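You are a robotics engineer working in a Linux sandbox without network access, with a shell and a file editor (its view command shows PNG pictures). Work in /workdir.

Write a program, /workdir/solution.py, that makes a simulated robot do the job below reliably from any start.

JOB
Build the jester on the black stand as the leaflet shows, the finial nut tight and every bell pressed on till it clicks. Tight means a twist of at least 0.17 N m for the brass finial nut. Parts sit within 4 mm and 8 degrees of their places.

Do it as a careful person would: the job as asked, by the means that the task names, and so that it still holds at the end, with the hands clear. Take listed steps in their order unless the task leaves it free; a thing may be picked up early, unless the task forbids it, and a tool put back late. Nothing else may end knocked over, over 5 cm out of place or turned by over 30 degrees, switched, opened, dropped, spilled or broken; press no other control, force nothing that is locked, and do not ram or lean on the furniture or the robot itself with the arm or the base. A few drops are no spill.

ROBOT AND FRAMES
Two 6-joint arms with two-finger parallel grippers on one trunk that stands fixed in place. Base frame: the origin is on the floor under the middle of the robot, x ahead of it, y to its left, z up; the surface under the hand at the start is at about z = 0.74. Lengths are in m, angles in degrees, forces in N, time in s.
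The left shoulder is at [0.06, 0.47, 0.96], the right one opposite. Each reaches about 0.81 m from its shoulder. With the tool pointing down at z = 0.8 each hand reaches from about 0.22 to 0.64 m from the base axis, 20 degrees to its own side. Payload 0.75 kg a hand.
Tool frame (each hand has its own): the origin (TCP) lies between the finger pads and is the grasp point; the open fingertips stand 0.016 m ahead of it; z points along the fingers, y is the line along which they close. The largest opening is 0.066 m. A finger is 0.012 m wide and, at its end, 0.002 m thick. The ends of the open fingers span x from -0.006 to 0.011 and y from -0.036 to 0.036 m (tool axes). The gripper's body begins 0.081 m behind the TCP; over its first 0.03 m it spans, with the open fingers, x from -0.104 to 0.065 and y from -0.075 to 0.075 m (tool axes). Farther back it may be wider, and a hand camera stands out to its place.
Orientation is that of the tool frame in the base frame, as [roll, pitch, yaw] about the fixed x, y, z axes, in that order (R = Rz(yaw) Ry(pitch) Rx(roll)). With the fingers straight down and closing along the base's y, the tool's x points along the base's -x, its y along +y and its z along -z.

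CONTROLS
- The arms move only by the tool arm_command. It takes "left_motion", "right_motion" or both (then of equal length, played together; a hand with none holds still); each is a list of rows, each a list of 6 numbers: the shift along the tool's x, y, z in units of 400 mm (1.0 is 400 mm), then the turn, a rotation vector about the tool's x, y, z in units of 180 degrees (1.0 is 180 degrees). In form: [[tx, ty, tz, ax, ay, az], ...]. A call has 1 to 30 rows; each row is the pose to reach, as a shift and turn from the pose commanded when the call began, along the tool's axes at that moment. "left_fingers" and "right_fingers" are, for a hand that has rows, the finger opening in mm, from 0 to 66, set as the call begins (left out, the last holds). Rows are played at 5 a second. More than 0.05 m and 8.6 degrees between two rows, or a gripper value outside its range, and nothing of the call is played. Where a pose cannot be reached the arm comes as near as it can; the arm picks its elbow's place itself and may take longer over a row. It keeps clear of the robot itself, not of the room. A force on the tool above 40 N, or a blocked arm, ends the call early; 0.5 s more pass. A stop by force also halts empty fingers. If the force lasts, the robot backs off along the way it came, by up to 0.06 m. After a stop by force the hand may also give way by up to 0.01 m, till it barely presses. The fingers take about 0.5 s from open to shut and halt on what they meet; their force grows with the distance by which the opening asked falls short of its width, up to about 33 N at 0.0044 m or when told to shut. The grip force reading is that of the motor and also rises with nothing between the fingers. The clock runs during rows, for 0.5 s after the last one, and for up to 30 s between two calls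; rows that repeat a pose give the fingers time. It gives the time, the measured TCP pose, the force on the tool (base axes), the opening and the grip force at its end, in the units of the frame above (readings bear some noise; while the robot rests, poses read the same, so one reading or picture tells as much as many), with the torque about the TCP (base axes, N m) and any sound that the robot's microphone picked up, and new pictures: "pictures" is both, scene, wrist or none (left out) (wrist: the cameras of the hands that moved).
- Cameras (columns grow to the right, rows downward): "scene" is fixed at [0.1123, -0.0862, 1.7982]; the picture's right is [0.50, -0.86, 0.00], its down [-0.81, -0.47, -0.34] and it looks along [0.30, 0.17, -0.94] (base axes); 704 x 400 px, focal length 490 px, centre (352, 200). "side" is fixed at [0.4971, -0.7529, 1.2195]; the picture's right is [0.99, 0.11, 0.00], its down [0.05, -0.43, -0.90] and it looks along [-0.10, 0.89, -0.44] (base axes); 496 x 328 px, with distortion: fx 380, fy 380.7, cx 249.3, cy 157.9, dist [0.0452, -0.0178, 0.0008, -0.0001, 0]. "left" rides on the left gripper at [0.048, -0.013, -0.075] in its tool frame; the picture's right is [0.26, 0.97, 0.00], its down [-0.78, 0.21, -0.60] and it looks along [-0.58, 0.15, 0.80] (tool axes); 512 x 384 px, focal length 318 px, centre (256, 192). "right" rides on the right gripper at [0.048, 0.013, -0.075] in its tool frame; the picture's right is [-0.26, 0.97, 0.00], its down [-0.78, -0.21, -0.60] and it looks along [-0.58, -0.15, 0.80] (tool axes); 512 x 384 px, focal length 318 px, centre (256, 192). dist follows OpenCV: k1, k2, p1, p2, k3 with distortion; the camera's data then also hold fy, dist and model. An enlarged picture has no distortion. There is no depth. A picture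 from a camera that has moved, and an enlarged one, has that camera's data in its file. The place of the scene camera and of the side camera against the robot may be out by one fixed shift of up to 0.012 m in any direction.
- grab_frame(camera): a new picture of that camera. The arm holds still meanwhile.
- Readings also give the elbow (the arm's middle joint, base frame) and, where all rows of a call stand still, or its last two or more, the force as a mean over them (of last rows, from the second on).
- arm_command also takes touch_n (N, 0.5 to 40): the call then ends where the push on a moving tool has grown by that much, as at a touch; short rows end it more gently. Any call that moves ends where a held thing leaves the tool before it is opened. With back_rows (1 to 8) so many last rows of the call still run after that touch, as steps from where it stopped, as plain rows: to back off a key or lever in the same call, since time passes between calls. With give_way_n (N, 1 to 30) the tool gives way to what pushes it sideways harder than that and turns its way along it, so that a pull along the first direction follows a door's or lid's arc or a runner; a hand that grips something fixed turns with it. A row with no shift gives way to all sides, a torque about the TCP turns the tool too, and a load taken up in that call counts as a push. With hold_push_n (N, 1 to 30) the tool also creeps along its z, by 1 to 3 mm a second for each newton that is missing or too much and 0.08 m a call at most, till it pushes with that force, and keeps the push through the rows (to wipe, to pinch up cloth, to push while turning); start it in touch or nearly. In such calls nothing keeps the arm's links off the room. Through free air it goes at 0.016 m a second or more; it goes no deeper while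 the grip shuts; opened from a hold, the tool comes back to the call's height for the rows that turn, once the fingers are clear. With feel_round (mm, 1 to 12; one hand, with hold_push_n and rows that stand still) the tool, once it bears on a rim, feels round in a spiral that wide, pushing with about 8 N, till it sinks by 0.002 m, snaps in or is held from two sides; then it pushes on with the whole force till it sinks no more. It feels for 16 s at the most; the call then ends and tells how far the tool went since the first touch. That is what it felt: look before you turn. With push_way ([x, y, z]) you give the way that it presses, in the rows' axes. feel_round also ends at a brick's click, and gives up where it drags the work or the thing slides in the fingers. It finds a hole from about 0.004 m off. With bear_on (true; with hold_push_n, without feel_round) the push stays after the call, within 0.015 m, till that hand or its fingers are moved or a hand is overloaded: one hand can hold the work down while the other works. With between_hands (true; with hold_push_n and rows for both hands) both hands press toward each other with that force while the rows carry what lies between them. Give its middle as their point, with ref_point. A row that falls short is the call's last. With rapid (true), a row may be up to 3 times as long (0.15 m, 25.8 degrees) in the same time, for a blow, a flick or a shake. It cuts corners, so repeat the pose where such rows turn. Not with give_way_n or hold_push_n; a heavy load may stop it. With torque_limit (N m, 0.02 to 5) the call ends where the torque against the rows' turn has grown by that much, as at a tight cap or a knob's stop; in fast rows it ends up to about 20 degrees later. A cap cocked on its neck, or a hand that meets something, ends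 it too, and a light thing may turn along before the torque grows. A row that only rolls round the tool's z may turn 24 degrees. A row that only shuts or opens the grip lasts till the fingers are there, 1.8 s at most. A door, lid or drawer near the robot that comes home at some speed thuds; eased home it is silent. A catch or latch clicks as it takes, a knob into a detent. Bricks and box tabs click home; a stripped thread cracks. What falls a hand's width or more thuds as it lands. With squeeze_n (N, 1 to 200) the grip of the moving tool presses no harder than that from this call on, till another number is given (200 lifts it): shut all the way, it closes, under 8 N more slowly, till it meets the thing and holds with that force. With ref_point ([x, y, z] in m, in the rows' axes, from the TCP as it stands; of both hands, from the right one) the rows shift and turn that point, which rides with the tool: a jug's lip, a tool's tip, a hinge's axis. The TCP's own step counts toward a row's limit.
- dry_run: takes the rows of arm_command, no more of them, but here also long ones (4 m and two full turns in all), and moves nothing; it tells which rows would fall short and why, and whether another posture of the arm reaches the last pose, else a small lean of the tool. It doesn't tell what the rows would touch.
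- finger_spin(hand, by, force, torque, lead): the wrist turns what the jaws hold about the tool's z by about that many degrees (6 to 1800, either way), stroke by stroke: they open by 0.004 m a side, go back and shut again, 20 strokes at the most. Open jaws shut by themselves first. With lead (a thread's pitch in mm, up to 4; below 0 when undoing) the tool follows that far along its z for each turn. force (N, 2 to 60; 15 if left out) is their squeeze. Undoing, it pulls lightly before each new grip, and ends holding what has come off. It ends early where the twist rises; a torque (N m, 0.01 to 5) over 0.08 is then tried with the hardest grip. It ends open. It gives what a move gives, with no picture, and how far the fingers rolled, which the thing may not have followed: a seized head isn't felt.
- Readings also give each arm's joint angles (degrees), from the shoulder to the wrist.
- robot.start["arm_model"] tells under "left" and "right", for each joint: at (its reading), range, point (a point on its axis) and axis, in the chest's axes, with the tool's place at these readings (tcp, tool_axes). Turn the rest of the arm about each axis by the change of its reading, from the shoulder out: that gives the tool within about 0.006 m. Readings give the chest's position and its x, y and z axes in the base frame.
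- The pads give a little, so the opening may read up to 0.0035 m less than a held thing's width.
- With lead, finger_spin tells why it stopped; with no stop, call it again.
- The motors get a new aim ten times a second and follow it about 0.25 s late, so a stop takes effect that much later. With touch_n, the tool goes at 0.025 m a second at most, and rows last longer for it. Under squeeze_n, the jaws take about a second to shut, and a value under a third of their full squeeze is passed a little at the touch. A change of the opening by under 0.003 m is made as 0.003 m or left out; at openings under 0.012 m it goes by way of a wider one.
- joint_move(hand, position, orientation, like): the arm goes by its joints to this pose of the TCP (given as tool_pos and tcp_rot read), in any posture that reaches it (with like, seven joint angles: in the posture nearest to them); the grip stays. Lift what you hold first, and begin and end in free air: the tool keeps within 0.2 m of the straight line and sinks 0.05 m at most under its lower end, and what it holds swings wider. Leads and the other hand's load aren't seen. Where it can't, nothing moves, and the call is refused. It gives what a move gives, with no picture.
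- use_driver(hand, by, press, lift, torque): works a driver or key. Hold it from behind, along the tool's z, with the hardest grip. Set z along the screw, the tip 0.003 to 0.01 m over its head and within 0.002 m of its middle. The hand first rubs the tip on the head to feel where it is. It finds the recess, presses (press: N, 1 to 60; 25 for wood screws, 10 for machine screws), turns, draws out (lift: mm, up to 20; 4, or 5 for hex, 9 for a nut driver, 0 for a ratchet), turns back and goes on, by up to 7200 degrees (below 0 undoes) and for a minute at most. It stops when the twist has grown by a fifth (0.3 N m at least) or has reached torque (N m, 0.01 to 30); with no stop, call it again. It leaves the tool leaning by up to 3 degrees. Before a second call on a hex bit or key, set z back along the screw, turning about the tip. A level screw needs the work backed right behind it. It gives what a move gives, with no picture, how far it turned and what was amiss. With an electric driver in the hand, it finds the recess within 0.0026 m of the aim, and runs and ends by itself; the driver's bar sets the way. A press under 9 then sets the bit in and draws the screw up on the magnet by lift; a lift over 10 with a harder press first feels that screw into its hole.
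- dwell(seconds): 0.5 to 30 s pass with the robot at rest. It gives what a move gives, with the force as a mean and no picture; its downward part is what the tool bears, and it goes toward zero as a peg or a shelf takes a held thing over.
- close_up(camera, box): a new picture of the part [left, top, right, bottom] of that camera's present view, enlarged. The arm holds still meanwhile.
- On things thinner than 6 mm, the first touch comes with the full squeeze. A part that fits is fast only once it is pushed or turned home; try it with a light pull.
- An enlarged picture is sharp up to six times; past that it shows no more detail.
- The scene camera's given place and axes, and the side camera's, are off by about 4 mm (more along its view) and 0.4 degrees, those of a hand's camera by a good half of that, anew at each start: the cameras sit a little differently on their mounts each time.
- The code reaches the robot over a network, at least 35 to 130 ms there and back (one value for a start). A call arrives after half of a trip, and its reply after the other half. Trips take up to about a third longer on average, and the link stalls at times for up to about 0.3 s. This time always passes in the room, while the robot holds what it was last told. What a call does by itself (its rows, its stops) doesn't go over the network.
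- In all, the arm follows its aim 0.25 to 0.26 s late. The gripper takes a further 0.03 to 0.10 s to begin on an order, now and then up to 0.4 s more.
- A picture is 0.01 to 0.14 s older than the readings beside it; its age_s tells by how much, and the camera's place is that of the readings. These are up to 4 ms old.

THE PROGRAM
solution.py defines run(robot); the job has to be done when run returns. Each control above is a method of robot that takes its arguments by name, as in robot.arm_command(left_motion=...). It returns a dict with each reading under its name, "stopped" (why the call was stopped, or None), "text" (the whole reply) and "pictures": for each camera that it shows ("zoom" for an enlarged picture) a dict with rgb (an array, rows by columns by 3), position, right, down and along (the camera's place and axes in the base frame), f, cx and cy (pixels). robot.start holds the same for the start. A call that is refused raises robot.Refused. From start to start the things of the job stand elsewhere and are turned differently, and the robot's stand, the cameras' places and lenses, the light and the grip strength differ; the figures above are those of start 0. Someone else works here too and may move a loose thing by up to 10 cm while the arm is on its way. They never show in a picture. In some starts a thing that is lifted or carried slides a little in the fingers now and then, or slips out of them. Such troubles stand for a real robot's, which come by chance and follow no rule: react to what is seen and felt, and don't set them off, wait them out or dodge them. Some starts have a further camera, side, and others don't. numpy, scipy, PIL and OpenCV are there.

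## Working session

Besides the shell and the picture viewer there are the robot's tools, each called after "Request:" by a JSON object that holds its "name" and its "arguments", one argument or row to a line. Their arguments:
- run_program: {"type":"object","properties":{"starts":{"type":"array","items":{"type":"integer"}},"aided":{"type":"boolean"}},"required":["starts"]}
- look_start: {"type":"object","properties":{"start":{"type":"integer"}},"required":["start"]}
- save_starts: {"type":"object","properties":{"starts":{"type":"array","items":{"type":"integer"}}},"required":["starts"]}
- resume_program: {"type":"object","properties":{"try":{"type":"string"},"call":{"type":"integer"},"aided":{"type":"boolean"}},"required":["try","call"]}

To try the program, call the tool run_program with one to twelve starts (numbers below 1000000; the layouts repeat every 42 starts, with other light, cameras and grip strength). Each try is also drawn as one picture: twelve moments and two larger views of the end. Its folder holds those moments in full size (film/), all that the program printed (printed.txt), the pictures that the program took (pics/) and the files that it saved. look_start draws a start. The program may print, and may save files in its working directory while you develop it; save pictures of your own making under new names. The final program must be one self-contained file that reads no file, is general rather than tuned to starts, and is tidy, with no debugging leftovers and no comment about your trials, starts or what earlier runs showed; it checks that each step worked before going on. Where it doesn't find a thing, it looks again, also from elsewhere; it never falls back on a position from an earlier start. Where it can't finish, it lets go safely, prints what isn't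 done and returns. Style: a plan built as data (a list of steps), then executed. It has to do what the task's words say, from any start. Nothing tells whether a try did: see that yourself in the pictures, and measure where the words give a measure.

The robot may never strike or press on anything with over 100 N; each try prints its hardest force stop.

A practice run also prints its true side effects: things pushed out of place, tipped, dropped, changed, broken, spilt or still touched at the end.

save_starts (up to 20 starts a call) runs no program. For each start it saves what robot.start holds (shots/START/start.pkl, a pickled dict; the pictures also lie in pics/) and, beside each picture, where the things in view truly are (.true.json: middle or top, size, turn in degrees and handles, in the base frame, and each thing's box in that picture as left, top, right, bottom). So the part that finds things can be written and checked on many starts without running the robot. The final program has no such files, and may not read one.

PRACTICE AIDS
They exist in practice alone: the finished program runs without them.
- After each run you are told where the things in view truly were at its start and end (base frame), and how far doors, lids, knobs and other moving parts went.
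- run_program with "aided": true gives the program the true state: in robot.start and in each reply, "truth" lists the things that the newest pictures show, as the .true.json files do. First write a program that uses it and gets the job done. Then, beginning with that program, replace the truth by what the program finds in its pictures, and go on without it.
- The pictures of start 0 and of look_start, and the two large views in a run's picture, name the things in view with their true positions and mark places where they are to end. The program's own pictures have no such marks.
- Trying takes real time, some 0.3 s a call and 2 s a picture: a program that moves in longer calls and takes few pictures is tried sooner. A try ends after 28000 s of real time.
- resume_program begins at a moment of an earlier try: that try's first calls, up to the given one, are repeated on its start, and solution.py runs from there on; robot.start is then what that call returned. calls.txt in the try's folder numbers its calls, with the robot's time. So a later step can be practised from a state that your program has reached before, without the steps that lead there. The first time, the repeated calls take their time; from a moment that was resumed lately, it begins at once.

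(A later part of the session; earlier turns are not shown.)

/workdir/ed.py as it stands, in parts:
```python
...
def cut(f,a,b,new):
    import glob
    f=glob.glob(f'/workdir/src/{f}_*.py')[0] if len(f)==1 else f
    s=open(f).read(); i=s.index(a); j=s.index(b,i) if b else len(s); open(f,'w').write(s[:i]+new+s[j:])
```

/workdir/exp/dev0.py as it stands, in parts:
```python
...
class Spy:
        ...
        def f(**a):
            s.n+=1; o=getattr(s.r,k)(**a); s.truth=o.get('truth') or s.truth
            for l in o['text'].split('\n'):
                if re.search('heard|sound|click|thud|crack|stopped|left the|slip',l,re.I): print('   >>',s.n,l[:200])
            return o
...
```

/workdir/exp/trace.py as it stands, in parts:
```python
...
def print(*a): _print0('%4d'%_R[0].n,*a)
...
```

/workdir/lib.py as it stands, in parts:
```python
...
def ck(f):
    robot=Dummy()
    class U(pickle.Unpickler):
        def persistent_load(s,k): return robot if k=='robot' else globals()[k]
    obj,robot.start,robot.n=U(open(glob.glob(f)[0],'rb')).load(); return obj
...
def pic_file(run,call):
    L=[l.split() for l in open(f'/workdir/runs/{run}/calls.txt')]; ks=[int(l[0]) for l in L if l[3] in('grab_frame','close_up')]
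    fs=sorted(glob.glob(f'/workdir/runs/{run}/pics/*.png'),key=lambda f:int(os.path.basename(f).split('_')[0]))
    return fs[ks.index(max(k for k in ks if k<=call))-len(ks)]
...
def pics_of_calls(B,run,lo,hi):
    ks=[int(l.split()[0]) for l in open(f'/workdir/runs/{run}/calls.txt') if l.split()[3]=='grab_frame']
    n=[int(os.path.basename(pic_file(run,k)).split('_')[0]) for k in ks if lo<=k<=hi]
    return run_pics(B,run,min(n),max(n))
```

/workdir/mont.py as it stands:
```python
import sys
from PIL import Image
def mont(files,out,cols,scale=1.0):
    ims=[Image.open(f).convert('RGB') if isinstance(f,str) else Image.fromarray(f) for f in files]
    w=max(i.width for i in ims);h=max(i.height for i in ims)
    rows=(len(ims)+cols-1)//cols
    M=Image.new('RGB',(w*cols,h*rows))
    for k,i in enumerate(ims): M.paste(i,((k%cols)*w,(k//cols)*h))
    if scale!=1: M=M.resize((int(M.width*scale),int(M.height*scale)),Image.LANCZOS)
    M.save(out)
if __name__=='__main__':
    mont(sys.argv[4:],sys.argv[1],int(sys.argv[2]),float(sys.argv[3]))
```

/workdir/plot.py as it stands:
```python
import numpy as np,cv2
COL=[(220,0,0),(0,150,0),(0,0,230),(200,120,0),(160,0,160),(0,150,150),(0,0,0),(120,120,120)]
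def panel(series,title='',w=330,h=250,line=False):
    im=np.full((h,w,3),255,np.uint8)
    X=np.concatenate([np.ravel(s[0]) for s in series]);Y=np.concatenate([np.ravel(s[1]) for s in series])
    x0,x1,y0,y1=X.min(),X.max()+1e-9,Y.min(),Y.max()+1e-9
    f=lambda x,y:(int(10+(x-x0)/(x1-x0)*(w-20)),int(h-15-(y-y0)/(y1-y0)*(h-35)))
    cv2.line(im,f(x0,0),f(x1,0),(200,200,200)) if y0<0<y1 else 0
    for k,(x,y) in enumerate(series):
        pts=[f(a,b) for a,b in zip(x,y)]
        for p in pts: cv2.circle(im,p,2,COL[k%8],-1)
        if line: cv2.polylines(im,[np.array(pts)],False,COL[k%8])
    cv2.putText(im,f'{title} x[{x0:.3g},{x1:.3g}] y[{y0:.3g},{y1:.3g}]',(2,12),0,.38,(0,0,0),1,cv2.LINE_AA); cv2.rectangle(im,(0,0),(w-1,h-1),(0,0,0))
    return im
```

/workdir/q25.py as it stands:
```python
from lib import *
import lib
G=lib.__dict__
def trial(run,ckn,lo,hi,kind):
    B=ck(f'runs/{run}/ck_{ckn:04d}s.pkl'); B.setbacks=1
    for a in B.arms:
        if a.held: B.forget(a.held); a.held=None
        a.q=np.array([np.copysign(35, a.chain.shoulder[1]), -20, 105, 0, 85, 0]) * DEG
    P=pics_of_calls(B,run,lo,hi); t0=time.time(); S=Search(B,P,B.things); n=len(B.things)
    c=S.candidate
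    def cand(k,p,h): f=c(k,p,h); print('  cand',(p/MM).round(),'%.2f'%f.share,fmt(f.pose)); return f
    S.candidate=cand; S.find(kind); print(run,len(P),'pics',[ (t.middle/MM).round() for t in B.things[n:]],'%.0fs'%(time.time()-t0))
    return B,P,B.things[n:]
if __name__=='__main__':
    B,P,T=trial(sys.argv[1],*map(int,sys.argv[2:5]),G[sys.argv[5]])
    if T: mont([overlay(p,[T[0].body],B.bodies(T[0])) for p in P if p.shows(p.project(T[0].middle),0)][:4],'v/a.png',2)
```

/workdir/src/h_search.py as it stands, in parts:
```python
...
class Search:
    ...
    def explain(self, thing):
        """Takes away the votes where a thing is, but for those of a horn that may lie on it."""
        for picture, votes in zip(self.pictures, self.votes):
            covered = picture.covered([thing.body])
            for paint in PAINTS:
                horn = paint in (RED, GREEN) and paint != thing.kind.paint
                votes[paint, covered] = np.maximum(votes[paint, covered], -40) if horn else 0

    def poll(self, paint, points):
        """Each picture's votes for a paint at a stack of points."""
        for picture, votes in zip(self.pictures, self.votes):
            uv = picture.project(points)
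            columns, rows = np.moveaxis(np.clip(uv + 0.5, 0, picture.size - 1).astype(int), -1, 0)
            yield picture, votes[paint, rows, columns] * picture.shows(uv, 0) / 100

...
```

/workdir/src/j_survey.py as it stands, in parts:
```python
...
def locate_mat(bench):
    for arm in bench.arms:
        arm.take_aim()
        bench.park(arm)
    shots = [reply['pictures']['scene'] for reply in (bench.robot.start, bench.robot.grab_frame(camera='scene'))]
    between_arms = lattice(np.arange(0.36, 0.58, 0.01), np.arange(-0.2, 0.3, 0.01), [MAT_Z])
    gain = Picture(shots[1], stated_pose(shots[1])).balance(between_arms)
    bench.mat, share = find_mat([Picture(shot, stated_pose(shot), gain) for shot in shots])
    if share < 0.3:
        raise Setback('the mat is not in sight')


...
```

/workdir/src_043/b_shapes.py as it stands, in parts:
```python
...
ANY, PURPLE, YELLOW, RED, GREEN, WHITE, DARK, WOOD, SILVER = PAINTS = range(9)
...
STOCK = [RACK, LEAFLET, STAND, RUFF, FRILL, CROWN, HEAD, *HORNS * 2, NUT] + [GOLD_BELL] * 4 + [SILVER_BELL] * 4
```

View /workdir/v/a.png

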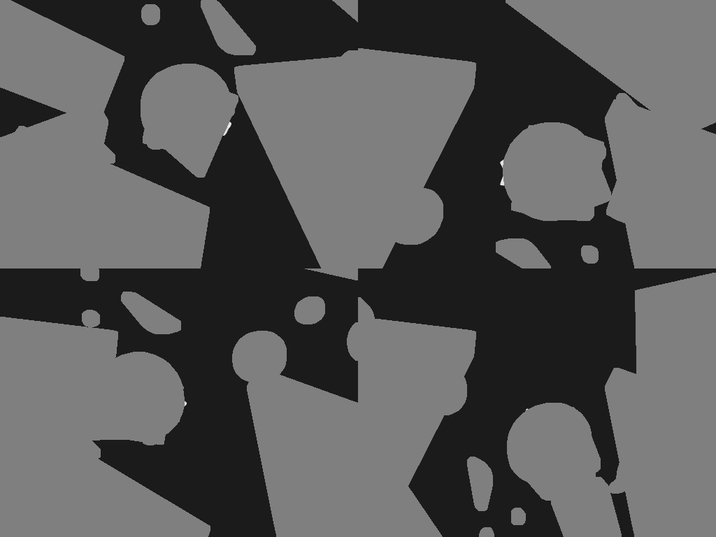

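```bash
cd /workdir && cat > /tmp/e.py <<'E'
import sys; sys.path.insert(0,'/workdir')
from ed import *
cut('h','''        """Takes away the votes where''','''    def poll(''','''        """Takes away the votes where a thing is, but for those of a horn or a lost thing that may lie on it."""
        strays = {RED, GREEN, *(phantom.kind.paint for phantom in self.bench.phantoms)} - {thing.kind.paint}
        for picture, votes in zip(self.pictures, self.votes):
            covered = picture.covered([thing.body])
            for paint in PAINTS:
                most = 100 if paint in (RED, GREEN) else 50
                votes[paint, covered] = np.clip(votes[paint, covered], -40, most) * (paint in strays)

''')
E
python3 /tmp/e.py;  python3 q25.py 043_start85 545 571 618 FRILL; python3 q25.py 043_start85 545 550 570 FRILL; grep -h "look_for" -A1 -B3 runs/040*/log.txt runs/039*/log.txt | grep -c look_for; sed -n 85,128p src/b_shapes.py
```

```text
  cand [493.  20. 790.] 0.45 [ 488.67   18.66  786.37   58.05   -0.67 -171.9 ]
043_start85 13 pics [array([488.,  24., 790.])] 3s
  cand [493.  12. 754.] 0.24 [490.55   7.49 754.84   9.86  -3.09   9.22]
  cand [489.  16. 790.] 0.49 [488.63  18.55 785.97   1.18  58.03  99.18]
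043_start85 4 pics [array([488.,  24., 789.])] 2s
71

def ring_of(radius, count, first=0.):
    angles = first + np.arange(count) * 2 * np.pi / count
    return radius * np.stack([np.cos(angles), np.sin(angles)], -1)


def bored(sections, paints, count=32):
    """A loft with the square hole for the post through it."""
    ends = [(square(8.4), sections[k][1]) for k in (0, -1)]
    return loft(ends[:1] + sections + ends[::-1], [ANY] + paints + [DARK], count)


def dots(radius):
    return [loft([(1.8, 4), (1.8, 4.02), (0.01, 4.02)], WHITE, 8, at) for at in ring_of(radius, 8)]


def pin(x, y, z):
    return loft([(2.3, z), (2.3, z + 3.2), (1.2, z + PIN_LENGTH), (0.01, z + PIN_LENGTH)], ANY, 12, (x, y))


def ruff_shape():
    rim, field = [58, 42.1, 76, 42.1] * 4, [55.15, 39.4, 70.55, 39.4] * 4
    plate = bored([(rim, 0), (rim, 4), (field, 4), (15, 4), (15, 14.6), (11, 16)], [YELLOW] * 2 + [PURPLE] * 4)
    return Shape(plate, *dots(39), *[pin(*at) for at in RUFF_PINS])


def frill_shape():
    rim = [45, 29.1] * 8
    return Shape(bored([(rim, 0), (rim, 4), (13, 4), (13, 11.6), (9.5, 13)], [YELLOW] * 5), *dots(30.4))


def head_shape():
    heights = np.linspace(0, 56, 15)
    radii = CubicSpline(np.linspace(0, 56, 7), [12.7, 23.15, 26.55, 27.87, 27.7, 26.35, 24])(heights)
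    face = np.where(abs(wrapped(np.arange(0.5, 48) * 7.5 - 45, 360)) < 97.5, WHITE, DARK)
    return Shape(bored(list(zip(radii, heights)), [face] * 14 + [np.where(face == WHITE, WHITE, ANY)], 48))


def crown_shape():
    band = bored([(29.4, 0), (29.5, 2.5), (30.1, 18.2), (30.2, 20.4), (28.6, 22)], [YELLOW, ANY, YELLOW, RED, RED], 48)
    hole = [(square(8.5), 22.02), (square(8.4), 22.02), (0.01, 22.02)]
    return Shape(band, *[loft(hole, [RED, DARK], 8, at) for at in ring_of(CROWN_HOLE[0], 4)])
```

View /workdir/v/a.png

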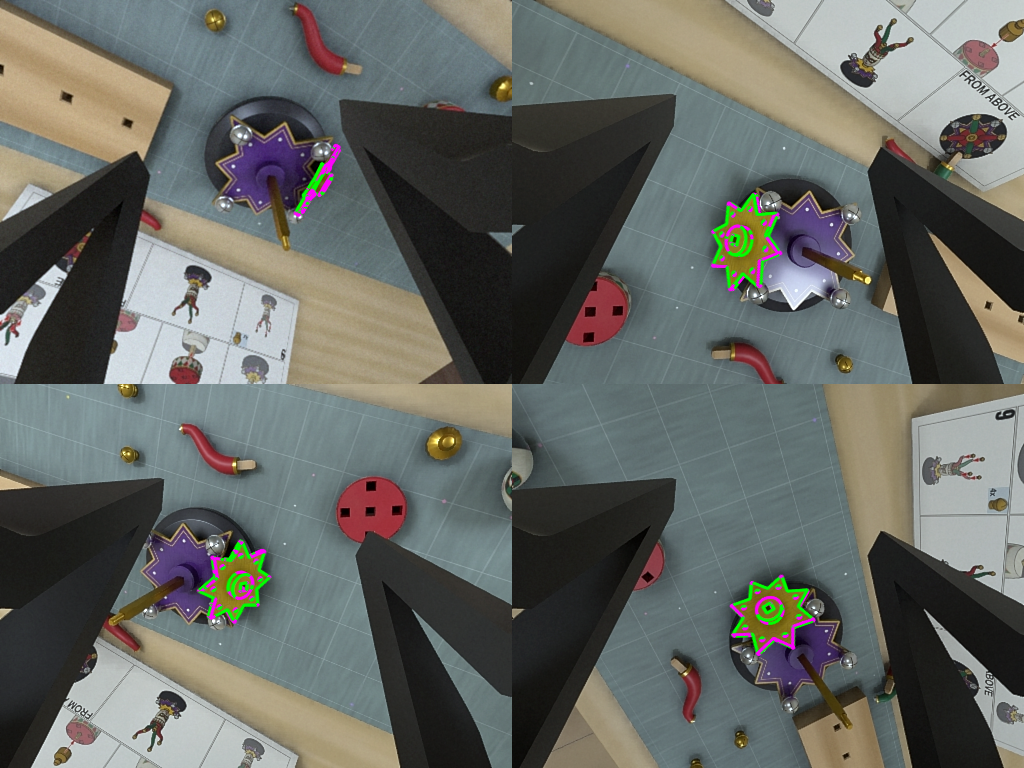

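```bash
cd /workdir && cat > q26.py <<'E'
from q25 import *
import re
K={k.name:k for k in STOCK}
for d in sorted(sum((glob.glob(p) for p in sys.argv[1:]),[])):
    L=open(d+'/log.txt').read().split('\n'); last=None
    for i,l in enumerate(L):
        if ' FIT ' in l: kind=re.search(r'FIT (.*) t ',l)[1]
        if l.endswith('look_for'):
            n=int(l.split()[0]); cks=[int(f[-9:-5]) for f in glob.glob(d+'/ck_*s.pkl')]; cks=[c for c in cks if n-15<c<=n]
            nxt=L[i+1]
            if 'in sight' in nxt and last==kind or not cks: continue
            last=kind if 'in sight' in nxt else None
            ks=[int(x.split()[0]) for x in open(d+'/calls.txt') if x.split()[3]=='grab_frame' and int(x.split()[0])>n][:4]
            nxt=[m for m in L[i+1:] if 'inspect' in m or 'Setback' in m][0]
            print('---',d,n,kind,'|',nxt[:90])
            try: trial(d[5:],max(cks),ks[0],ks[-1],K[kind])
            except Exception as e: print('ERR',repr(e))
E
timeout 575 python3 q26.py 'runs/040*' 'runs/039*' 2>&1 | cut -c1-150
```

```text
--- runs/039_start17 150 silver bell |  171    inspect silver bell 0.45 [497.6 -409.4 749.4] moved 3.0 tilt 91 #14
  cand [ 481. -236.  759.] 0.38 [ 489.12 -230.26  757.95    5.2    80.04 -154.01]
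039_start17 4 pics [array([ 478., -234.,  760.])] 5s
--- runs/039_start17 702 nut |  723    inspect nut 0.48 [454.3 290.1 762.6] moved 1.9 tilt 0 #119
  cand [456. 288. 759.] 0.52 [454.45 290.3  747.35   0.2   -0.43  -0.  ]
039_start17 4 pics [array([454., 290., 761.])] 5s
--- runs/039_start17 805 nut |  865    inspect nut 0.33 [373.6 198.6 758.3] moved 10.2 tilt 127 #134
  cand [ 686. -252.  759.] 0.16 [ 680.13 -250.56  740.4     5.78    5.45    0.28]
  cand [497.  33. 759.] 0.17 [509.17  27.01 769.73 179.13  60.4  -30.01]
  cand [565.  30. 759.] 0.58 [ 559.46   39.03  778.33 -177.7    30.05  150.  ]
039_start17 4 pics [array([565.,  35., 767.])] 9s
--- runs/039_start17 1154 nut | 1224    inspect nut 0.14 [381.9 408.7 765.4] moved 0.0 tilt 7 #164
  cand [ 686. -252.  759.] 0.16 [ 679.52 -250.49  740.46    6.25    6.59    0.33]
  cand [513.  29. 759.] 0.38 [511.85  39.42 776.39 179.54  31.07  89.99]
039_start17 4 pics [array([512.,  33., 765.])] 7s
--- runs/039_start17 1237 nut | 1305    inspect nut 0.13 [381.8 408.6 765.7] moved 0.0 tilt 6 #167
  cand [ 686. -252.  759.] 0.16 [ 679.74 -251.22  740.36    3.93    5.81    0.15]
  cand [517.  29. 759.] 0.55 [ 513.05   39.28  776.83 -178.52   31.41  120.02]
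039_start17 4 pics [array([516.,  33., 765.])] 7s
--- runs/039_start17 1317 nut | 1385    inspect nut 0.18 [381.9 408.6 765.8] moved 0.0 tilt 7 #170
  cand [ 686. -252.  759.] 0.16 [ 682.04 -251.79  739.76    3.18    1.11    0.13]
  cand [505.  29. 759.] 0.17 [504.56  38.58 776.01 179.57  31.27  90.  ]
  cand [565.  30. 759.] 0.59 [ 564.66   38.1   777.19 -176.61   29.07  120.01]
039_start17 4 pics [array([567.,  32., 765.])] 9s
--- runs/039_start17 1397 nut | 1514 Setback: no nut is in sight
  cand [ 686. -252.  759.] 0.17 [ 685.6  -245.43  740.77  -12.52   17.52 -147.99]
  cand [501.  33. 759.] 0.15 [ 506.8    33.59  748.94   -1.07   30.76 -150.02]
  cand [521.  29. 759.] 0.22 [520.52  34.77 750.02  -0.    30.4  -90.  ]
  cand [ 579. -118.  777.] 0.07 [582.   -98.31 785.95 177.91  51.85  90.3 ]
  cand [ 587. -110.  759.] 0.08 [ 582.72 -108.81  770.67  177.83   25.66   90.07]
039_start17 4 pics [array([ 684., -250.,  753.])] 15s
--- runs/039_start2 228 silver bell |  253    inspect silver bell 0.37 [370.1 42.2 760.3] moved 2.0 tilt 85 #31
  cand [369.  44. 759.] 0.32 [361.43  42.33 751.25  -5.81  58.23   0.09]
  cand [365.  44. 777.] 0.22 [ 369.24   52.7   764.73    0.63   86.93 -117.96]
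  cand [529.  12. 795.] 0.32 [523.63  13.33 786.38  -2.89  55.96 -29.5 ]
  cand [465. 380. 759.] 0.35 [473.42 374.06 760.44   0.28  89.67 149.62]
  cand [429. 432. 759.] 0.41 [438.3  421.11 761.91  -5.53  89.94 113.79]
039_start2 4 pics [array([533.,   9., 793.])] 16s
--- runs/039_start2 1369 red horn | 1398    inspect red horn 0.57 [688.9 -112.4 747.7] moved 11.8 tilt 73 #264
  cand [ 681. -116.  752.] 0.26 [ 686.83 -140.41  749.22  -70.66   -4.5    32.9 ]
  cand [ 673. -124.  769.] 0.28 [689.35 -99.5  738.59  35.     9.07 -75.33]
  cand [777. -32. 794.] 0.16 [780.65 -16.96 762.84  22.48 -10.64 -57.05]
  cand [789. -16. 769.] 0.21 [817.26 -11.06 759.53 -18.47  28.58 171.88]
  cand [801.  -4. 752.] 0.21 [815.13  -3.84 737.44  25.69 -66.4  -30.09]
039_start2 4 pics [array([ 689., -113.,  758.])] 3s
--- runs/039_start45 1925 gold bell | 1946    inspect gold bell 0.42 [381.3 -60.2 757.8] moved 0.9 tilt 30 #415
  cand [380. -58. 758.] 0.54 [376.19 -57.66 766.51 177.6   29.92 150.06]
039_start45 4 pics [array([381., -60., 757.])] 5s
--- runs/039_start45 2136 gold bell | 2162    inspect gold bell 0.43 [310.4 -48.9 757.4] moved 0.4 tilt 74 #462
  cand [308. -52. 758.] 0.45 [305.01 -56.42 752.19   3.98  57.44  59.46]
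039_start45 4 pics [array([311., -49., 758.])] 5s
--- runs/039_start47 304 silver bell |  334    inspect silver bell 0.48 [348.2 -109.9 760.9] moved 1.4 tilt 1 #74
  cand [418.  33. 759.] 0.35 [425.34  32.56 763.63 179.22  31.22 -30.05]
039_start47 4 pics [array([420.,  36., 753.])] 5s
--- runs/039_start50 1523 gold bell | 1544    inspect gold bell 0.45 [322.6 -120.9 760.2] moved 2.2 tilt 0 #246
  cand [ 324. -122.  758.] 0.47 [ 322.88 -119.64  746.91    2.23   -0.09   -0.02]
039_start50 4 pics [array([ 323., -120.,  758.])] 5s
--- runs/039_start53 766 head |  787    inspect head 0.60 [336.0 343.1 776.8] moved 0.6 tilt 0 #190
  cand [333. 329. 780.] 0.48 [ 335.87  341.46  748.92    1.61   -1.83 -141.39]
039_start53 4 pics [array([336., 343., 777.])] 1s
--- runs/039_start53 1572 red horn | 1593    inspect red horn 0.64 [358.1 -132.8 757.2] moved 1.4 tilt 59 #321
  cand [ 357. -129.  752.] 0.60 [ 344.16 -106.62  759.2    -0.84   59.12  -62.45]
039_start53 4 pics [array([ 358., -132.,  756.])] 1s
--- runs/039_start54 1802 gold bell | 1823    inspect gold bell 0.49 [341.3 -123.8 760.4] moved 1.6 tilt 0 #364
  cand [ 343. -122.  758.] 0.51 [ 341.04 -119.89  748.37   -3.33   21.04  -89.79]
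039_start54 4 pics [array([ 342., -124.,  759.])] 5s
--- runs/040_start47 330 silver bell |  354    inspect silver bell 0.52 [376.0 53.8 761.0] moved 2.5 tilt 0 #59
  cand [374.  53. 759.] 0.35 [372.14  62.97 758.27   1.14  81.5  -63.29]
040_start47 4 pics [array([377.,  52., 760.])] 5s
--- runs/040_start56 245 silver bell |  272    inspect silver bell 0.52 [321.0 -199.4 761.0] moved 2.5 tilt 0 #34
  cand [368. -38. 759.] 0.31 [ 379.07  -32.22  762.75 -175.83   56.56   29.8 ]
040_start56 4 pics [array([370., -36., 756.])] 5s
--- runs/040_start56 528 frill |  552    inspect frill 0.48 [339.7 -162.0 755.6] moved 1.3 tilt 0 #95
  cand [ 341. -153.  754.] 0.45 [ 339.79 -162.07  747.82    0.79    0.98  -20.32]
040_start56 4 pics [array([ 340., -162.,  754.])] 1s
--- runs/040_start56 798 nut |  820    inspect nut 0.44 [327.0 116.6 763.1] moved 2.2 tilt 90 #131
  cand [328. 119. 759.] 0.54 [316.29 122.98 760.87   0.57  88.99 -31.71]
040_start56 4 pics [array([328., 116., 761.])] 5s
--- runs/040_start56 1556 green horn | 1577    inspect green horn 0.49 [583.7 -200.6 768.5] moved 2.5 tilt 102 #239
  cand [ 580. -199.  752.] 0.35 [ 603.81 -218.53  757.76  -94.07  -37.02   78.44]
040_start56 4 pics [array([ 584., -199.,  767.])] 1s
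--- runs/040_start56 1831 red horn | 1884    inspect red horn 0.06 [690.1 -108.7 754.8] moved 0.0 tilt 21 #273
  cand [ 690. -106.  769.] 0.20 [ 688.13  -97.44  731.02    0.61   -9.15 -104.81]
  cand [699. -98. 752.] 0.16 [ 698.41  -79.39  736.49  -41.4    -6.72 -167.95]
  cand [ 670. -122.  794.] 0.17 [ 670.82 -104.98  767.49   -6.18    3.35 -116.28]
  cand [ 658. -125.  807.] 0.22 [ 679.37 -129.    773.5    23.02    6.45 -175.63]
  cand [ 585. -155.  897.] 0.18 [ 595.75 -147.8   872.77  -18.58    9.9   178.67]
040_start56 4 pics [array([ 684., -111.,  757.])] 3s
--- runs/040_start56 1898 red horn | 1951    inspect red horn 0.04 [676.2 -119.2 783.0] moved 0.0 tilt 22 #276
  cand [703. -98. 752.] 0.21 [ 708.3   -80.25  734.78  -21.25   12.81 -147.71]
  cand [ 670. -122.  794.] 0.19 [690.22 -95.38 758.59  42.21 -21.41 -48.5 ]
  cand [ 690. -106.  769.] 0.21 [ 699.74  -89.79  739.53  -26.78    1.01 -155.73]
  cand [ 658. -129.  807.] 0.18 [ 665.05 -109.8   771.85    3.05   -2.79 -100.61]
  cand [ 585. -155.  897.] 0.23 [ 614.3  -151.89  868.8    53.42  -42.26  -76.81]
040_start56 4 pics [array([694., -99., 752.])] 3s
--- runs/040_start56 2135 gold bell | 2163    inspect gold bell 0.58 [291.5 12.3 760.0] moved 0.6 tilt 1 #313
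  cand [507. -93. 776.] 0.14 [513.48 -97.33 763.84  -1.99  58.07 150.36]
  cand [466.  24. 758.] 0.15 [466.65  18.53 770.73 179.72  29.79 -90.  ]
  cand [453.  12. 776.] 0.51 [453.41  23.23 773.36   1.03  31.19 -59.99]
040_start56 4 pics [array([456.,  18., 783.])] 7s
--- runs/040_start56 2425 gold bell | 2553 Setback: no gold bell is in sight
  cand [427.  57. 758.] 0.05 [ 421.2    48.93  766.18 -179.72   59.88 -120.  ]
  cand [454.  16. 776.] 0.45 [463.13  10.54 788.79 179.22  59.21 -59.98]
040_start56 4 pics [array([458.,  19., 783.])] 3s
--- runs/040_start57 162 silver bell |  187    inspect silver bell 0.46 [299.1 83.6 761.3] moved 3.1 tilt 0 #18
  cand [341.  11. 759.] 0.31 [ 353.77   16.9   756.11    2.6    85.64 -155.38]
040_start57 4 pics [array([343.,  12., 757.])] 5s
--- runs/040_start57 585 head |  614    inspect head 0.49 [356.6 -38.1 776.7] moved 1.3 tilt 96 #106
  cand [333. -49. 780.] 0.60 [ 363.68  -64.46  778.35 -115.94   76.54  -10.01]
040_start57 4 pics [array([356., -38., 775.])] 1s
--- runs/040_start57 776 nut |  805    inspect nut 0.43 [361.8 -14.2 762.6] moved 2.0 tilt 91 #132
  cand [365. -13. 759.] 0.41 [375.3  -11.38 761.29 175.39  87.77   4.86]
040_start57 4 pics [array([362., -14., 761.])] 5s
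--- runs/040_start57 1612 green horn | 1634    inspect green horn 0.39 [532.5 -340.6 752.6] moved 3.8 tilt 92 #255
  cand [ 540. -339.  752.] 0.40 [ 539.26 -368.44  743.52   71.57    6.58  153.07]
040_start57 4 pics [array([ 533., -340.,  749.])] 1s
--- runs/040_start57 1737 gold bell | 1763    inspect gold bell 0.48 [434.9 -303.4 759.7] moved 0.9 tilt 1 #273
  cand [408. 108. 758.] 0.24 [ 407.09   96.8   765.5   178.64   59.98 -120.  ]
  cand [420.  80. 758.] 0.40 [ 434.4    79.04  760.79   -0.33   89.5  -179.53]
040_start57 4 pics [array([423.,  79., 761.])] 4s
--- runs/040_start57 2098 gold bell | 2233 Setback: no gold bell is in sight
  cand [408. 104. 758.] 0.38 [401.23 108.62 769.86 179.47  29.99 120.  ]
040_start57 4 pics [array([404., 104., 760.])] 3s
--- runs/040_start58 231 silver bell |  259    inspect silver bell 0.47 [422.5 -197.8 761.2] moved 3.4 tilt 1 #33
  cand [328.  34. 759.] 0.29 [331.39  27.57 769.43 173.91  31.4  -90.09]
040_start58 4 pics [array([330.,  34., 759.])] 5s
--- runs/040_start58 511 silver bell |  532    inspect silver bell 0.44 [316.6 511.0 757.6] moved 1.9 tilt 151 #83
  cand [312. 510. 759.] 0.29 [311.26 502.52 751.64  -5.74  56.14  61.18]
040_start58 4 pics [array([315., 512., 758.])] 5s
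--- runs/040_start58 656 frill |  685    inspect frill 0.53 [321.8 -41.6 755.6] moved 0.6 tilt 0 #107
  cand [326. -42. 754.] 0.36 [322.17 -41.37 748.79   0.26   1.13  52.02]
040_start58 4 pics [array([322., -41., 755.])] 1s
--- runs/040_start58 913 nut |  940    inspect nut 0.39 [314.5 59.3 763.0] moved 2.1 tilt 90 #143
  cand [312.  65. 759.] 0.41 [307.83  70.4  760.91   0.19  89.78 -57.8 ]
040_start58 4 pics [array([315.,  59., 761.])] 5s
--- runs/040_start58 1922 gold bell | 1950    inspect gold bell 0.52 [288.4 103.9 760.1] moved 2.0 tilt 0 #286
  cand [328.  66. 758.] 0.48 [323.8   69.31 748.79   1.65  27.78 -60.09]
040_start58 4 pics [array([326.,  65., 759.])] 5s
--- runs/040_start60 172 silver bell |  199    inspect silver bell 0.51 [360.1 -215.1 761.1] moved 2.6 tilt 0 #18
  cand [330.  61. 759.] 0.33 [316.83  64.4  752.43  -4.31  69.37  -1.36]
040_start60 4 pics [array([328.,  65., 757.])] 5s
--- runs/040_start60 584 head |  625    inspect head 0.11 [341.1 -128.9 776.2] moved 0.0 tilt 14 #110
  cand [ 344. -143.  780.] 0.24 [ 341.78 -128.97  751.31    3.93   -0.26 -116.78]
  cand [ 344. -139.  798.] 0.24 [ 343.39 -129.23  753.11    5.29    2.83 -141.65]
  cand [ 344. -139.  816.] 0.21 [ 370.5  -126.98  794.42   89.6     7.13  -94.03]
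  cand [ 344. -135.  835.] 0.16 [ 348.77 -126.74  769.86   13.31    0.96 -115.23]
  cand [ 332. -107.  780.] 0.26 [ 340.93 -110.38  741.28   14.7   -21.7    55.93]
040_start60 4 pics [array([ 340., -128.,  779.])] 4s
--- runs/040_start60 629 head |  697    inspect head 0.09 [339.3 -127.1 782.3] moved 0.0 tilt 6 #111
  cand [ 344. -139.  780.] 0.28 [ 337.97 -133.03  743.8    -3.03  -14.13  -96.33]
  cand [ 344. -143.  798.] 0.21 [ 338.65 -130.96  755.53   -3.65   -1.76  -87.75]
  cand [ 344. -147.  816.] 0.23 [ 335.41 -137.2   783.77   -4.81   -4.12  -80.65]
  cand [ 344. -155.  835.] 0.21 [ 330.49 -148.38  808.07   -9.25   -0.55  -99.44]
  cand [ 514. -301.  780.] 0.07 [ 497.14 -321.48  749.38    4.12   11.08  -18.65]
040_start60 4 pics [array([ 340., -126.,  771.])] 2s
--- runs/040_start60 701 head |  768    inspect head 0.09 [340.8 -127.3 782.1] moved 0.0 tilt 6 #112
  cand [ 344. -139.  780.] 0.27 [ 346.6  -135.68  744.13   24.72   -7.79 -125.39]
  cand [ 344. -143.  798.] 0.21 [ 338.   -129.24  763.1    -3.59    4.94  -86.91]
  cand [ 344. -147.  816.] 0.23 [ 335.41 -137.47  783.85   -4.7    -4.26  -80.77]
  cand [ 344. -155.  835.] 0.19 [ 355.19 -144.66  797.96    2.4    11.49 -137.42]
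  cand [ 447. -272.  835.] 0.07 [ 448.89 -268.81  818.66   11.39  -18.95   62.07]
040_start60 4 pics [array([ 339., -126.,  769.])] 2s
--- runs/040_start60 772 head |  838    inspect head 0.37 [714.2 227.7 777.3] moved 9.1 tilt 110 #113
  cand [ 344. -139.  780.] 0.26 [ 338.35 -132.72  745.69   -2.08  -11.79  -98.28]
  cand [ 344. -147.  816.] 0.23 [ 335.2  -137.24  783.76   -4.78   -4.13  -80.67]
  cand [ 344. -143.  798.] 0.21 [ 346.61 -126.49  761.25   -6.97    4.78  179.69]
  cand [ 344. -155.  835.] 0.21 [ 331.9  -137.66  815.85   -6.51   11.86  -90.22]
  cand [ 514. -301.  780.] 0.07 [ 523.98 -303.24  751.98   -0.35   -8.62  130.29]
040_start60 4 pics [array([ 337., -135.,  812.])] 2s
--- runs/040_start60 898 head |  967    inspect head 0.12 [341.3 -122.8 768.5] moved 0.0 tilt 26 #118
  cand [ 344. -139.  780.] 0.27 [ 337.95 -133.21  743.06   -3.04  -14.58  -97.01]
  cand [ 344. -143.  798.] 0.20 [ 339.96 -127.06  763.19   -8.04    2.06 -142.6 ]
  cand [ 344. -147.  816.] 0.23 [ 335.53 -137.7   784.78   -4.77   -4.17  -80.25]
  cand [ 344. -155.  835.] 0.22 [ 333.29 -151.54  807.5    -6.68   -6.54  -80.77]
  cand [ 514. -301.  780.] 0.06 [ 499.08 -321.04  750.87    5.64    7.48  -20.21]
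040_start60 4 pics [array([ 340., -126.,  770.])] 2s
--- runs/040_start60 971 head | 1020    inspect head 0.06 [706.7 229.5 775.5] moved 0.0 tilt 4 #119
  cand [ 344. -139.  780.] 0.29 [ 338.43 -132.98  744.25   -2.28  -13.66  -97.51]
  cand [ 344. -143.  798.] 0.23 [ 343.67 -126.43  763.43   -6.19    5.46 -144.04]
  cand [ 344. -147.  816.] 0.24 [ 335.53 -137.26  784.05   -4.7    -4.18  -80.51]
  cand [ 344. -155.  835.] 0.23 [ 332.99 -151.85  802.71   -8.49   -9.66  -77.92]
  cand [332. -99. 780.] 0.19 [ 341.94 -111.44  748.19   15.24   -6.68   25.68]
040_start60 4 pics [array([ 340., -127.,  771.])] 2s
--- runs/040_start60 1024 head | 1169    inspect head 0.04 [735.2 643.6 776.2] moved 0.0 tilt 90 #120
  cand [ 344. -139.  780.] 0.25 [ 338.48 -132.54  745.93   -2.05  -11.16  -98.29]
  cand [ 344. -143.  798.] 0.22 [ 336.94 -128.88  762.79   -4.7     5.32  -86.55]
  cand [ 344. -147.  816.] 0.23 [ 335.37 -137.43  783.8    -4.81   -4.16  -80.48]
  cand [ 344. -155.  835.] 0.21 [ 334.39 -138.61  803.23   -3.51    4.59  -82.92]
  cand [ 514. -301.  780.] 0.08 [ 520.93 -290.81  751.81    2.24   -9.44  164.12]
040_start60 4 pics [array([ 337., -135.,  812.])] 2s
--- runs/040_start60 1173 head | 1242    inspect head 0.11 [341.3 -127.8 763.1] moved 0.0 tilt 11 #121
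  cand [ 344. -139.  780.] 0.27 [ 338.2  -133.07  743.71   -2.79  -14.31  -96.58]
  cand [ 344. -143.  798.] 0.22 [ 334.   -127.    762.61   -8.97    6.19  -93.68]
  cand [ 344. -147.  816.] 0.23 [ 335.84 -137.    783.5    -4.46   -4.21  -80.7 ]
  cand [ 344. -155.  835.] 0.23 [ 333.81 -152.3   801.93   -9.04  -11.65  -73.02]
  cand [ 514. -301.  780.] 0.07 [ 524.15 -303.61  752.22   -2.04   -7.53  147.71]
040_start60 4 pics [array([ 340., -126.,  771.])] 2s
--- runs/040_start60 1246 head | 1362 Setback: no head is in sight
  cand [ 344. -139.  780.] 0.29 [ 338.11 -133.43  743.86   -2.88  -14.51  -96.81]
  cand [ 344. -143.  798.] 0.22 [ 343.82 -126.61  763.16   -6.09    5.58 -144.26]
  cand [ 344. -147.  816.] 0.24 [ 335.51 -137.53  783.79   -4.7    -4.35  -80.67]
  cand [ 344. -155.  835.] 0.20 [ 356.52 -144.86  798.12    2.39   12.89 -143.05]
  cand [ 514. -301.  780.] 0.07 [ 526.39 -309.92  749.78    2.71   -1.29  129.11]
040_start60 4 pics [array([ 340., -127.,  771.])] 2s
--- runs/040_start61 130 ruff |  181    inspect ruff 0.35 [524.3 363.5 756.8] moved 0.5 tilt 0 #12
040_start61 4 pics [] 1s
--- runs/040_start86 1398 red horn | 1450    inspect red horn 0.64 [712.5 -99.7 747.2] moved 4.9 tilt 90 #220
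  cand [720. -98. 752.] 0.48 [ 737.46 -112.94  741.66   26.04   45.2   166.06]
040_start86 4 pics [array([713., -96., 744.])] 1s
```

```bash
cd /workdir && sed -n '/^class Fit/,$p' src/e_fit.py; sed -n '/^def stand_shape/,/^$/p' src/b_shapes.py; sed -i "s/'%.2f'%f.share,fmt(f.pose))/'%.2f len %.0f'%(f.share,f.length\/MM),(carry(f.pose,k.shape.middle)\/MM).round())/" q25.py; sed -i "s/print(run,len(P),'pics',/print(run,len(P),'pics stand',(origin(B.those(STAND)[0].pose)\/MM).round(),/" q25.py; sed -i 's/^for d in sorted.*/ONLY=os.environ.get("ONLY","").split()\n&/; s/            ks=\[int/            if ONLY and str(n) not in ONLY: continue\n&/' q26.py; ONLY="805 1154 228 304 2135 2425 1737 2098 245 702" python3 q26.py 'runs/040*' 'runs/039*' | cut -c1-120
```

```text
class Fit:
    pose: np.ndarray
    covariance: np.ndarray
    share: float
    length: float

    @property
    def merit(self):
        return self.share * self.length

    def or_else(self, other, factor):
        """This fit, unless the other is better by the factor."""
        return other if other.merit > factor * self.merit else self


def fit(shape, pose, freedom, pictures, others=(), rounds=3):
    """The pose that best suits the pictures' edges; freedom's rows are the likely steps away from the given one."""
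    size = len(freedom)
    state, slips = np.zeros(size), np.zeros((len(pictures), 3))
    span = np.sqrt(((freedom[:, None, :3] + np.cross(freedom[:, None, 3:], swing(pose, shape.skin[::20]))) ** 2)
                   .sum(0).max(1).mean())
    reach = np.clip(2.5 * span, 1.5 * MM, 14 * MM)
    for stage in range(rounds):
        views = [Edges(picture, shape, pose, list(others), reach) for picture in pictures]
        slopes = []
        for k, (view, picture) in enumerate(zip(views, pictures)):
            doubt = picture.doubt * swing(picture.pose, picture.local_rays(picture.size / 2))
            slopes.append(np.zeros((len(view.uv), size + slips.size)))
            slopes[k][:, :size] = view.slopes @ freedom.T
            slopes[k][:, size + 3 * k:size + 3 * k + 3] = np.c_[view.across * picture.slack, view.slopes[:, :3] @ doubt]
        step = np.r_[np.zeros(size), slips.ravel()]
        if stage == 0 and span > MM:
            draws = np.random.default_rng(0).normal(size=(min(800, 10 * 3 ** size), size))
            for scale in (1.1, 0.45, 0.2):
                trials = step[:size] + np.r_[[0 * state], draws] * scale
                marks = sum(v.support(trials @ s[:, :size].T, span * scale / 4) for v, s in zip(views, slopes))
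                step[:size] = trials[np.argmax((marks + 1e-9) * np.exp(-0.01 * (trials ** 2).sum(1)))]
        for blur in np.geomspace(reach / 5, max(reach / 14, 0.2 * MM), 6):
            normal, pull = np.eye(len(step)), -step - np.r_[state, 0 * slips.ravel()]
            length = 0.
            for view, slope in zip(views, slopes):
                borne, misses = view.pulls(slope @ step, blur)
                length += borne @ view.lengths
                weights = borne * view.lengths / (2 * MM) / (blur ** 2 + (0.6 * view.step) ** 2)
                normal, pull = normal + slope.T @ (slope * weights[:, None]), pull + slope.T @ (weights * misses)
            step += np.linalg.solve(normal, pull)
        pose, state, slips = nudged(pose, step[:size] @ freedom), state + step[:size], step[size:]
        reach = max(reach / 3, 1.2 * MM)
    covariance = freedom.T @ np.linalg.inv(normal)[:size, :size] @ freedom
    return Fit(pose, covariance, length / (sum(view.lengths.sum() for view in views) + 5 * MM), length)


def free(metres, degrees, pose=np.eye(4), about=(0, 0, 0)):
    """Likely steps: along and about a frame's axes, the turns centred this far from the fitted origin."""
    ways = pose[:3, :3].T
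    steps = np.block([[ways, np.zeros((3, 3))], [np.cross(about, ways), ways]])
    sizes = np.r_[np.broadcast_to(metres, 3), np.broadcast_to(degrees, 3) * DEG]
    return (steps * sizes[:, None])[sizes > 0]
def stand_shape():
    foot = loft([(70, 0), (70, 12), (60, 15), (24.3, 17.3), (19.8, 29), (22, 37), (22, 38), (square(8), 38)], DARK, 48)
    post = loft([(square(8), 38), (square(8), 141), (square(5.6), 144), (0.01, 144)], YELLOW, 8)
    return Shape(foot, post, loft([(2.9, 144), (2.9, 154.4), (1.9, 156), (0.01, 156)], YELLOW, 16))

--- runs/039_start17 702 nut |  723    inspect nut 0.48 [454.3 290.1 762.6] moved 1.9 tilt 0 #119
  cand [456. 288. 759.] 0.52 len 390 [454. 290. 761.]
039_start17 4 pics stand [525.  49. 749.] [array([454., 290., 761.])] 5s
--- runs/039_start17 805 nut |  865    inspect nut 0.33 [373.6 198.6 758.3] moved 10.2 tilt 127 #134
  cand [ 686. -252.  759.] 0.16 len 84 [ 681. -252.  754.]
  cand [497.  33. 759.] 0.17 len 5 [499.  33. 763.]
  cand [565.  30. 759.] 0.58 len 7 [565.  35. 767.]
039_start17 4 pics stand [526.  49. 749.] [array([565.,  35., 767.])] 8s
--- runs/039_start17 1154 nut | 1224    inspect nut 0.14 [381.9 408.7 765.4] moved 0.0 tilt 7 #164
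  cand [ 686. -252.  759.] 0.16 len 84 [ 681. -252.  754.]
  cand [513.  29. 759.] 0.38 len 4 [512.  33. 765.]
039_start17 4 pics stand [526.  49. 749.] [array([512.,  33., 765.])] 7s
--- runs/039_start2 228 silver bell |  253    inspect silver bell 0.37 [370.1 42.2 760.3] moved 2.0 tilt 85 #31
  cand [369.  44. 759.] 0.32 len 204 [372.  44. 758.]
  cand [365.  44. 777.] 0.22 len 152 [363.  42. 765.]
  cand [529.  12. 795.] 0.32 len 185 [533.   9. 793.]
  cand [465. 380. 759.] 0.35 len 11 [463. 380. 761.]
  cand [429. 432. 759.] 0.41 len 10 [432. 432. 762.]
039_start2 4 pics stand [529.  71. 749.] [array([533.,   9., 793.])] 14s
--- runs/039_start47 304 silver bell |  334    inspect silver bell 0.48 [348.2 -109.9 760.9] moved 1.4 tilt 1 #74
  cand [418.  33. 759.] 0.35 len 309 [420.  36. 753.]
039_start47 4 pics stand [451. 118. 749.] [array([420.,  36., 753.])] 5s
--- runs/040_start56 245 silver bell |  272    inspect silver bell 0.52 [321.0 -199.4 761.0] moved 2.5 tilt 0 #34
  cand [368. -38. 759.] 0.31 len 236 [370. -36. 756.]
040_start56 4 pics stand [461.  42. 748.] [array([370., -36., 756.])] 5s
--- runs/040_start56 2135 gold bell | 2163    inspect gold bell 0.58 [291.5 12.3 760.0] moved 0.6 tilt 1 #313
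  cand [507. -93. 776.] 0.14 len 54 [505. -93. 770.]
  cand [466.  24. 758.] 0.15 len 1 [467.  24. 761.]
  cand [453.  12. 776.] 0.51 len 10 [456.  18. 783.]
040_start56 4 pics stand [453.  49. 749.] [array([456.,  18., 783.])] 7s
--- runs/040_start56 2425 gold bell | 2553 Setback: no gold bell is in sight
  cand [427.  57. 758.] 0.05 len 0 [426.  57. 761.]
  cand [454.  16. 776.] 0.45 len 6 [458.  19. 783.]
040_start56 4 pics stand [453.  49. 749.] [array([458.,  19., 783.])] 2s
--- runs/040_start57 1737 gold bell | 1763    inspect gold bell 0.48 [434.9 -303.4 759.7] moved 0.9 tilt 1 #273
  cand [408. 108. 758.] 0.24 len 7 [412. 105. 760.]
  cand [420.  80. 758.] 0.40 len 4 [423.  79. 761.]
040_start57 4 pics stand [441.  92. 749.] [array([423.,  79., 761.])] 4s
--- runs/040_start57 2098 gold bell | 2233 Setback: no gold bell is in sight
  cand [408. 104. 758.] 0.38 len 12 [404. 104. 760.]
040_start57 4 pics stand [441.  92. 749.] [array([404., 104., 760.])] 3s
```

```bash
cd /workdir && python3 -c "
from lib import *
B=ck('runs/040_start56/ck_2421s.pkl')
P=pics_of_calls(B,'040_start56',2553,2674); print(len(P))
mont([np.clip(p.rgb,0,255).astype(np.uint8) for p in P[:12]],'v/a.png',4,.8)"
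```

```text
34
```

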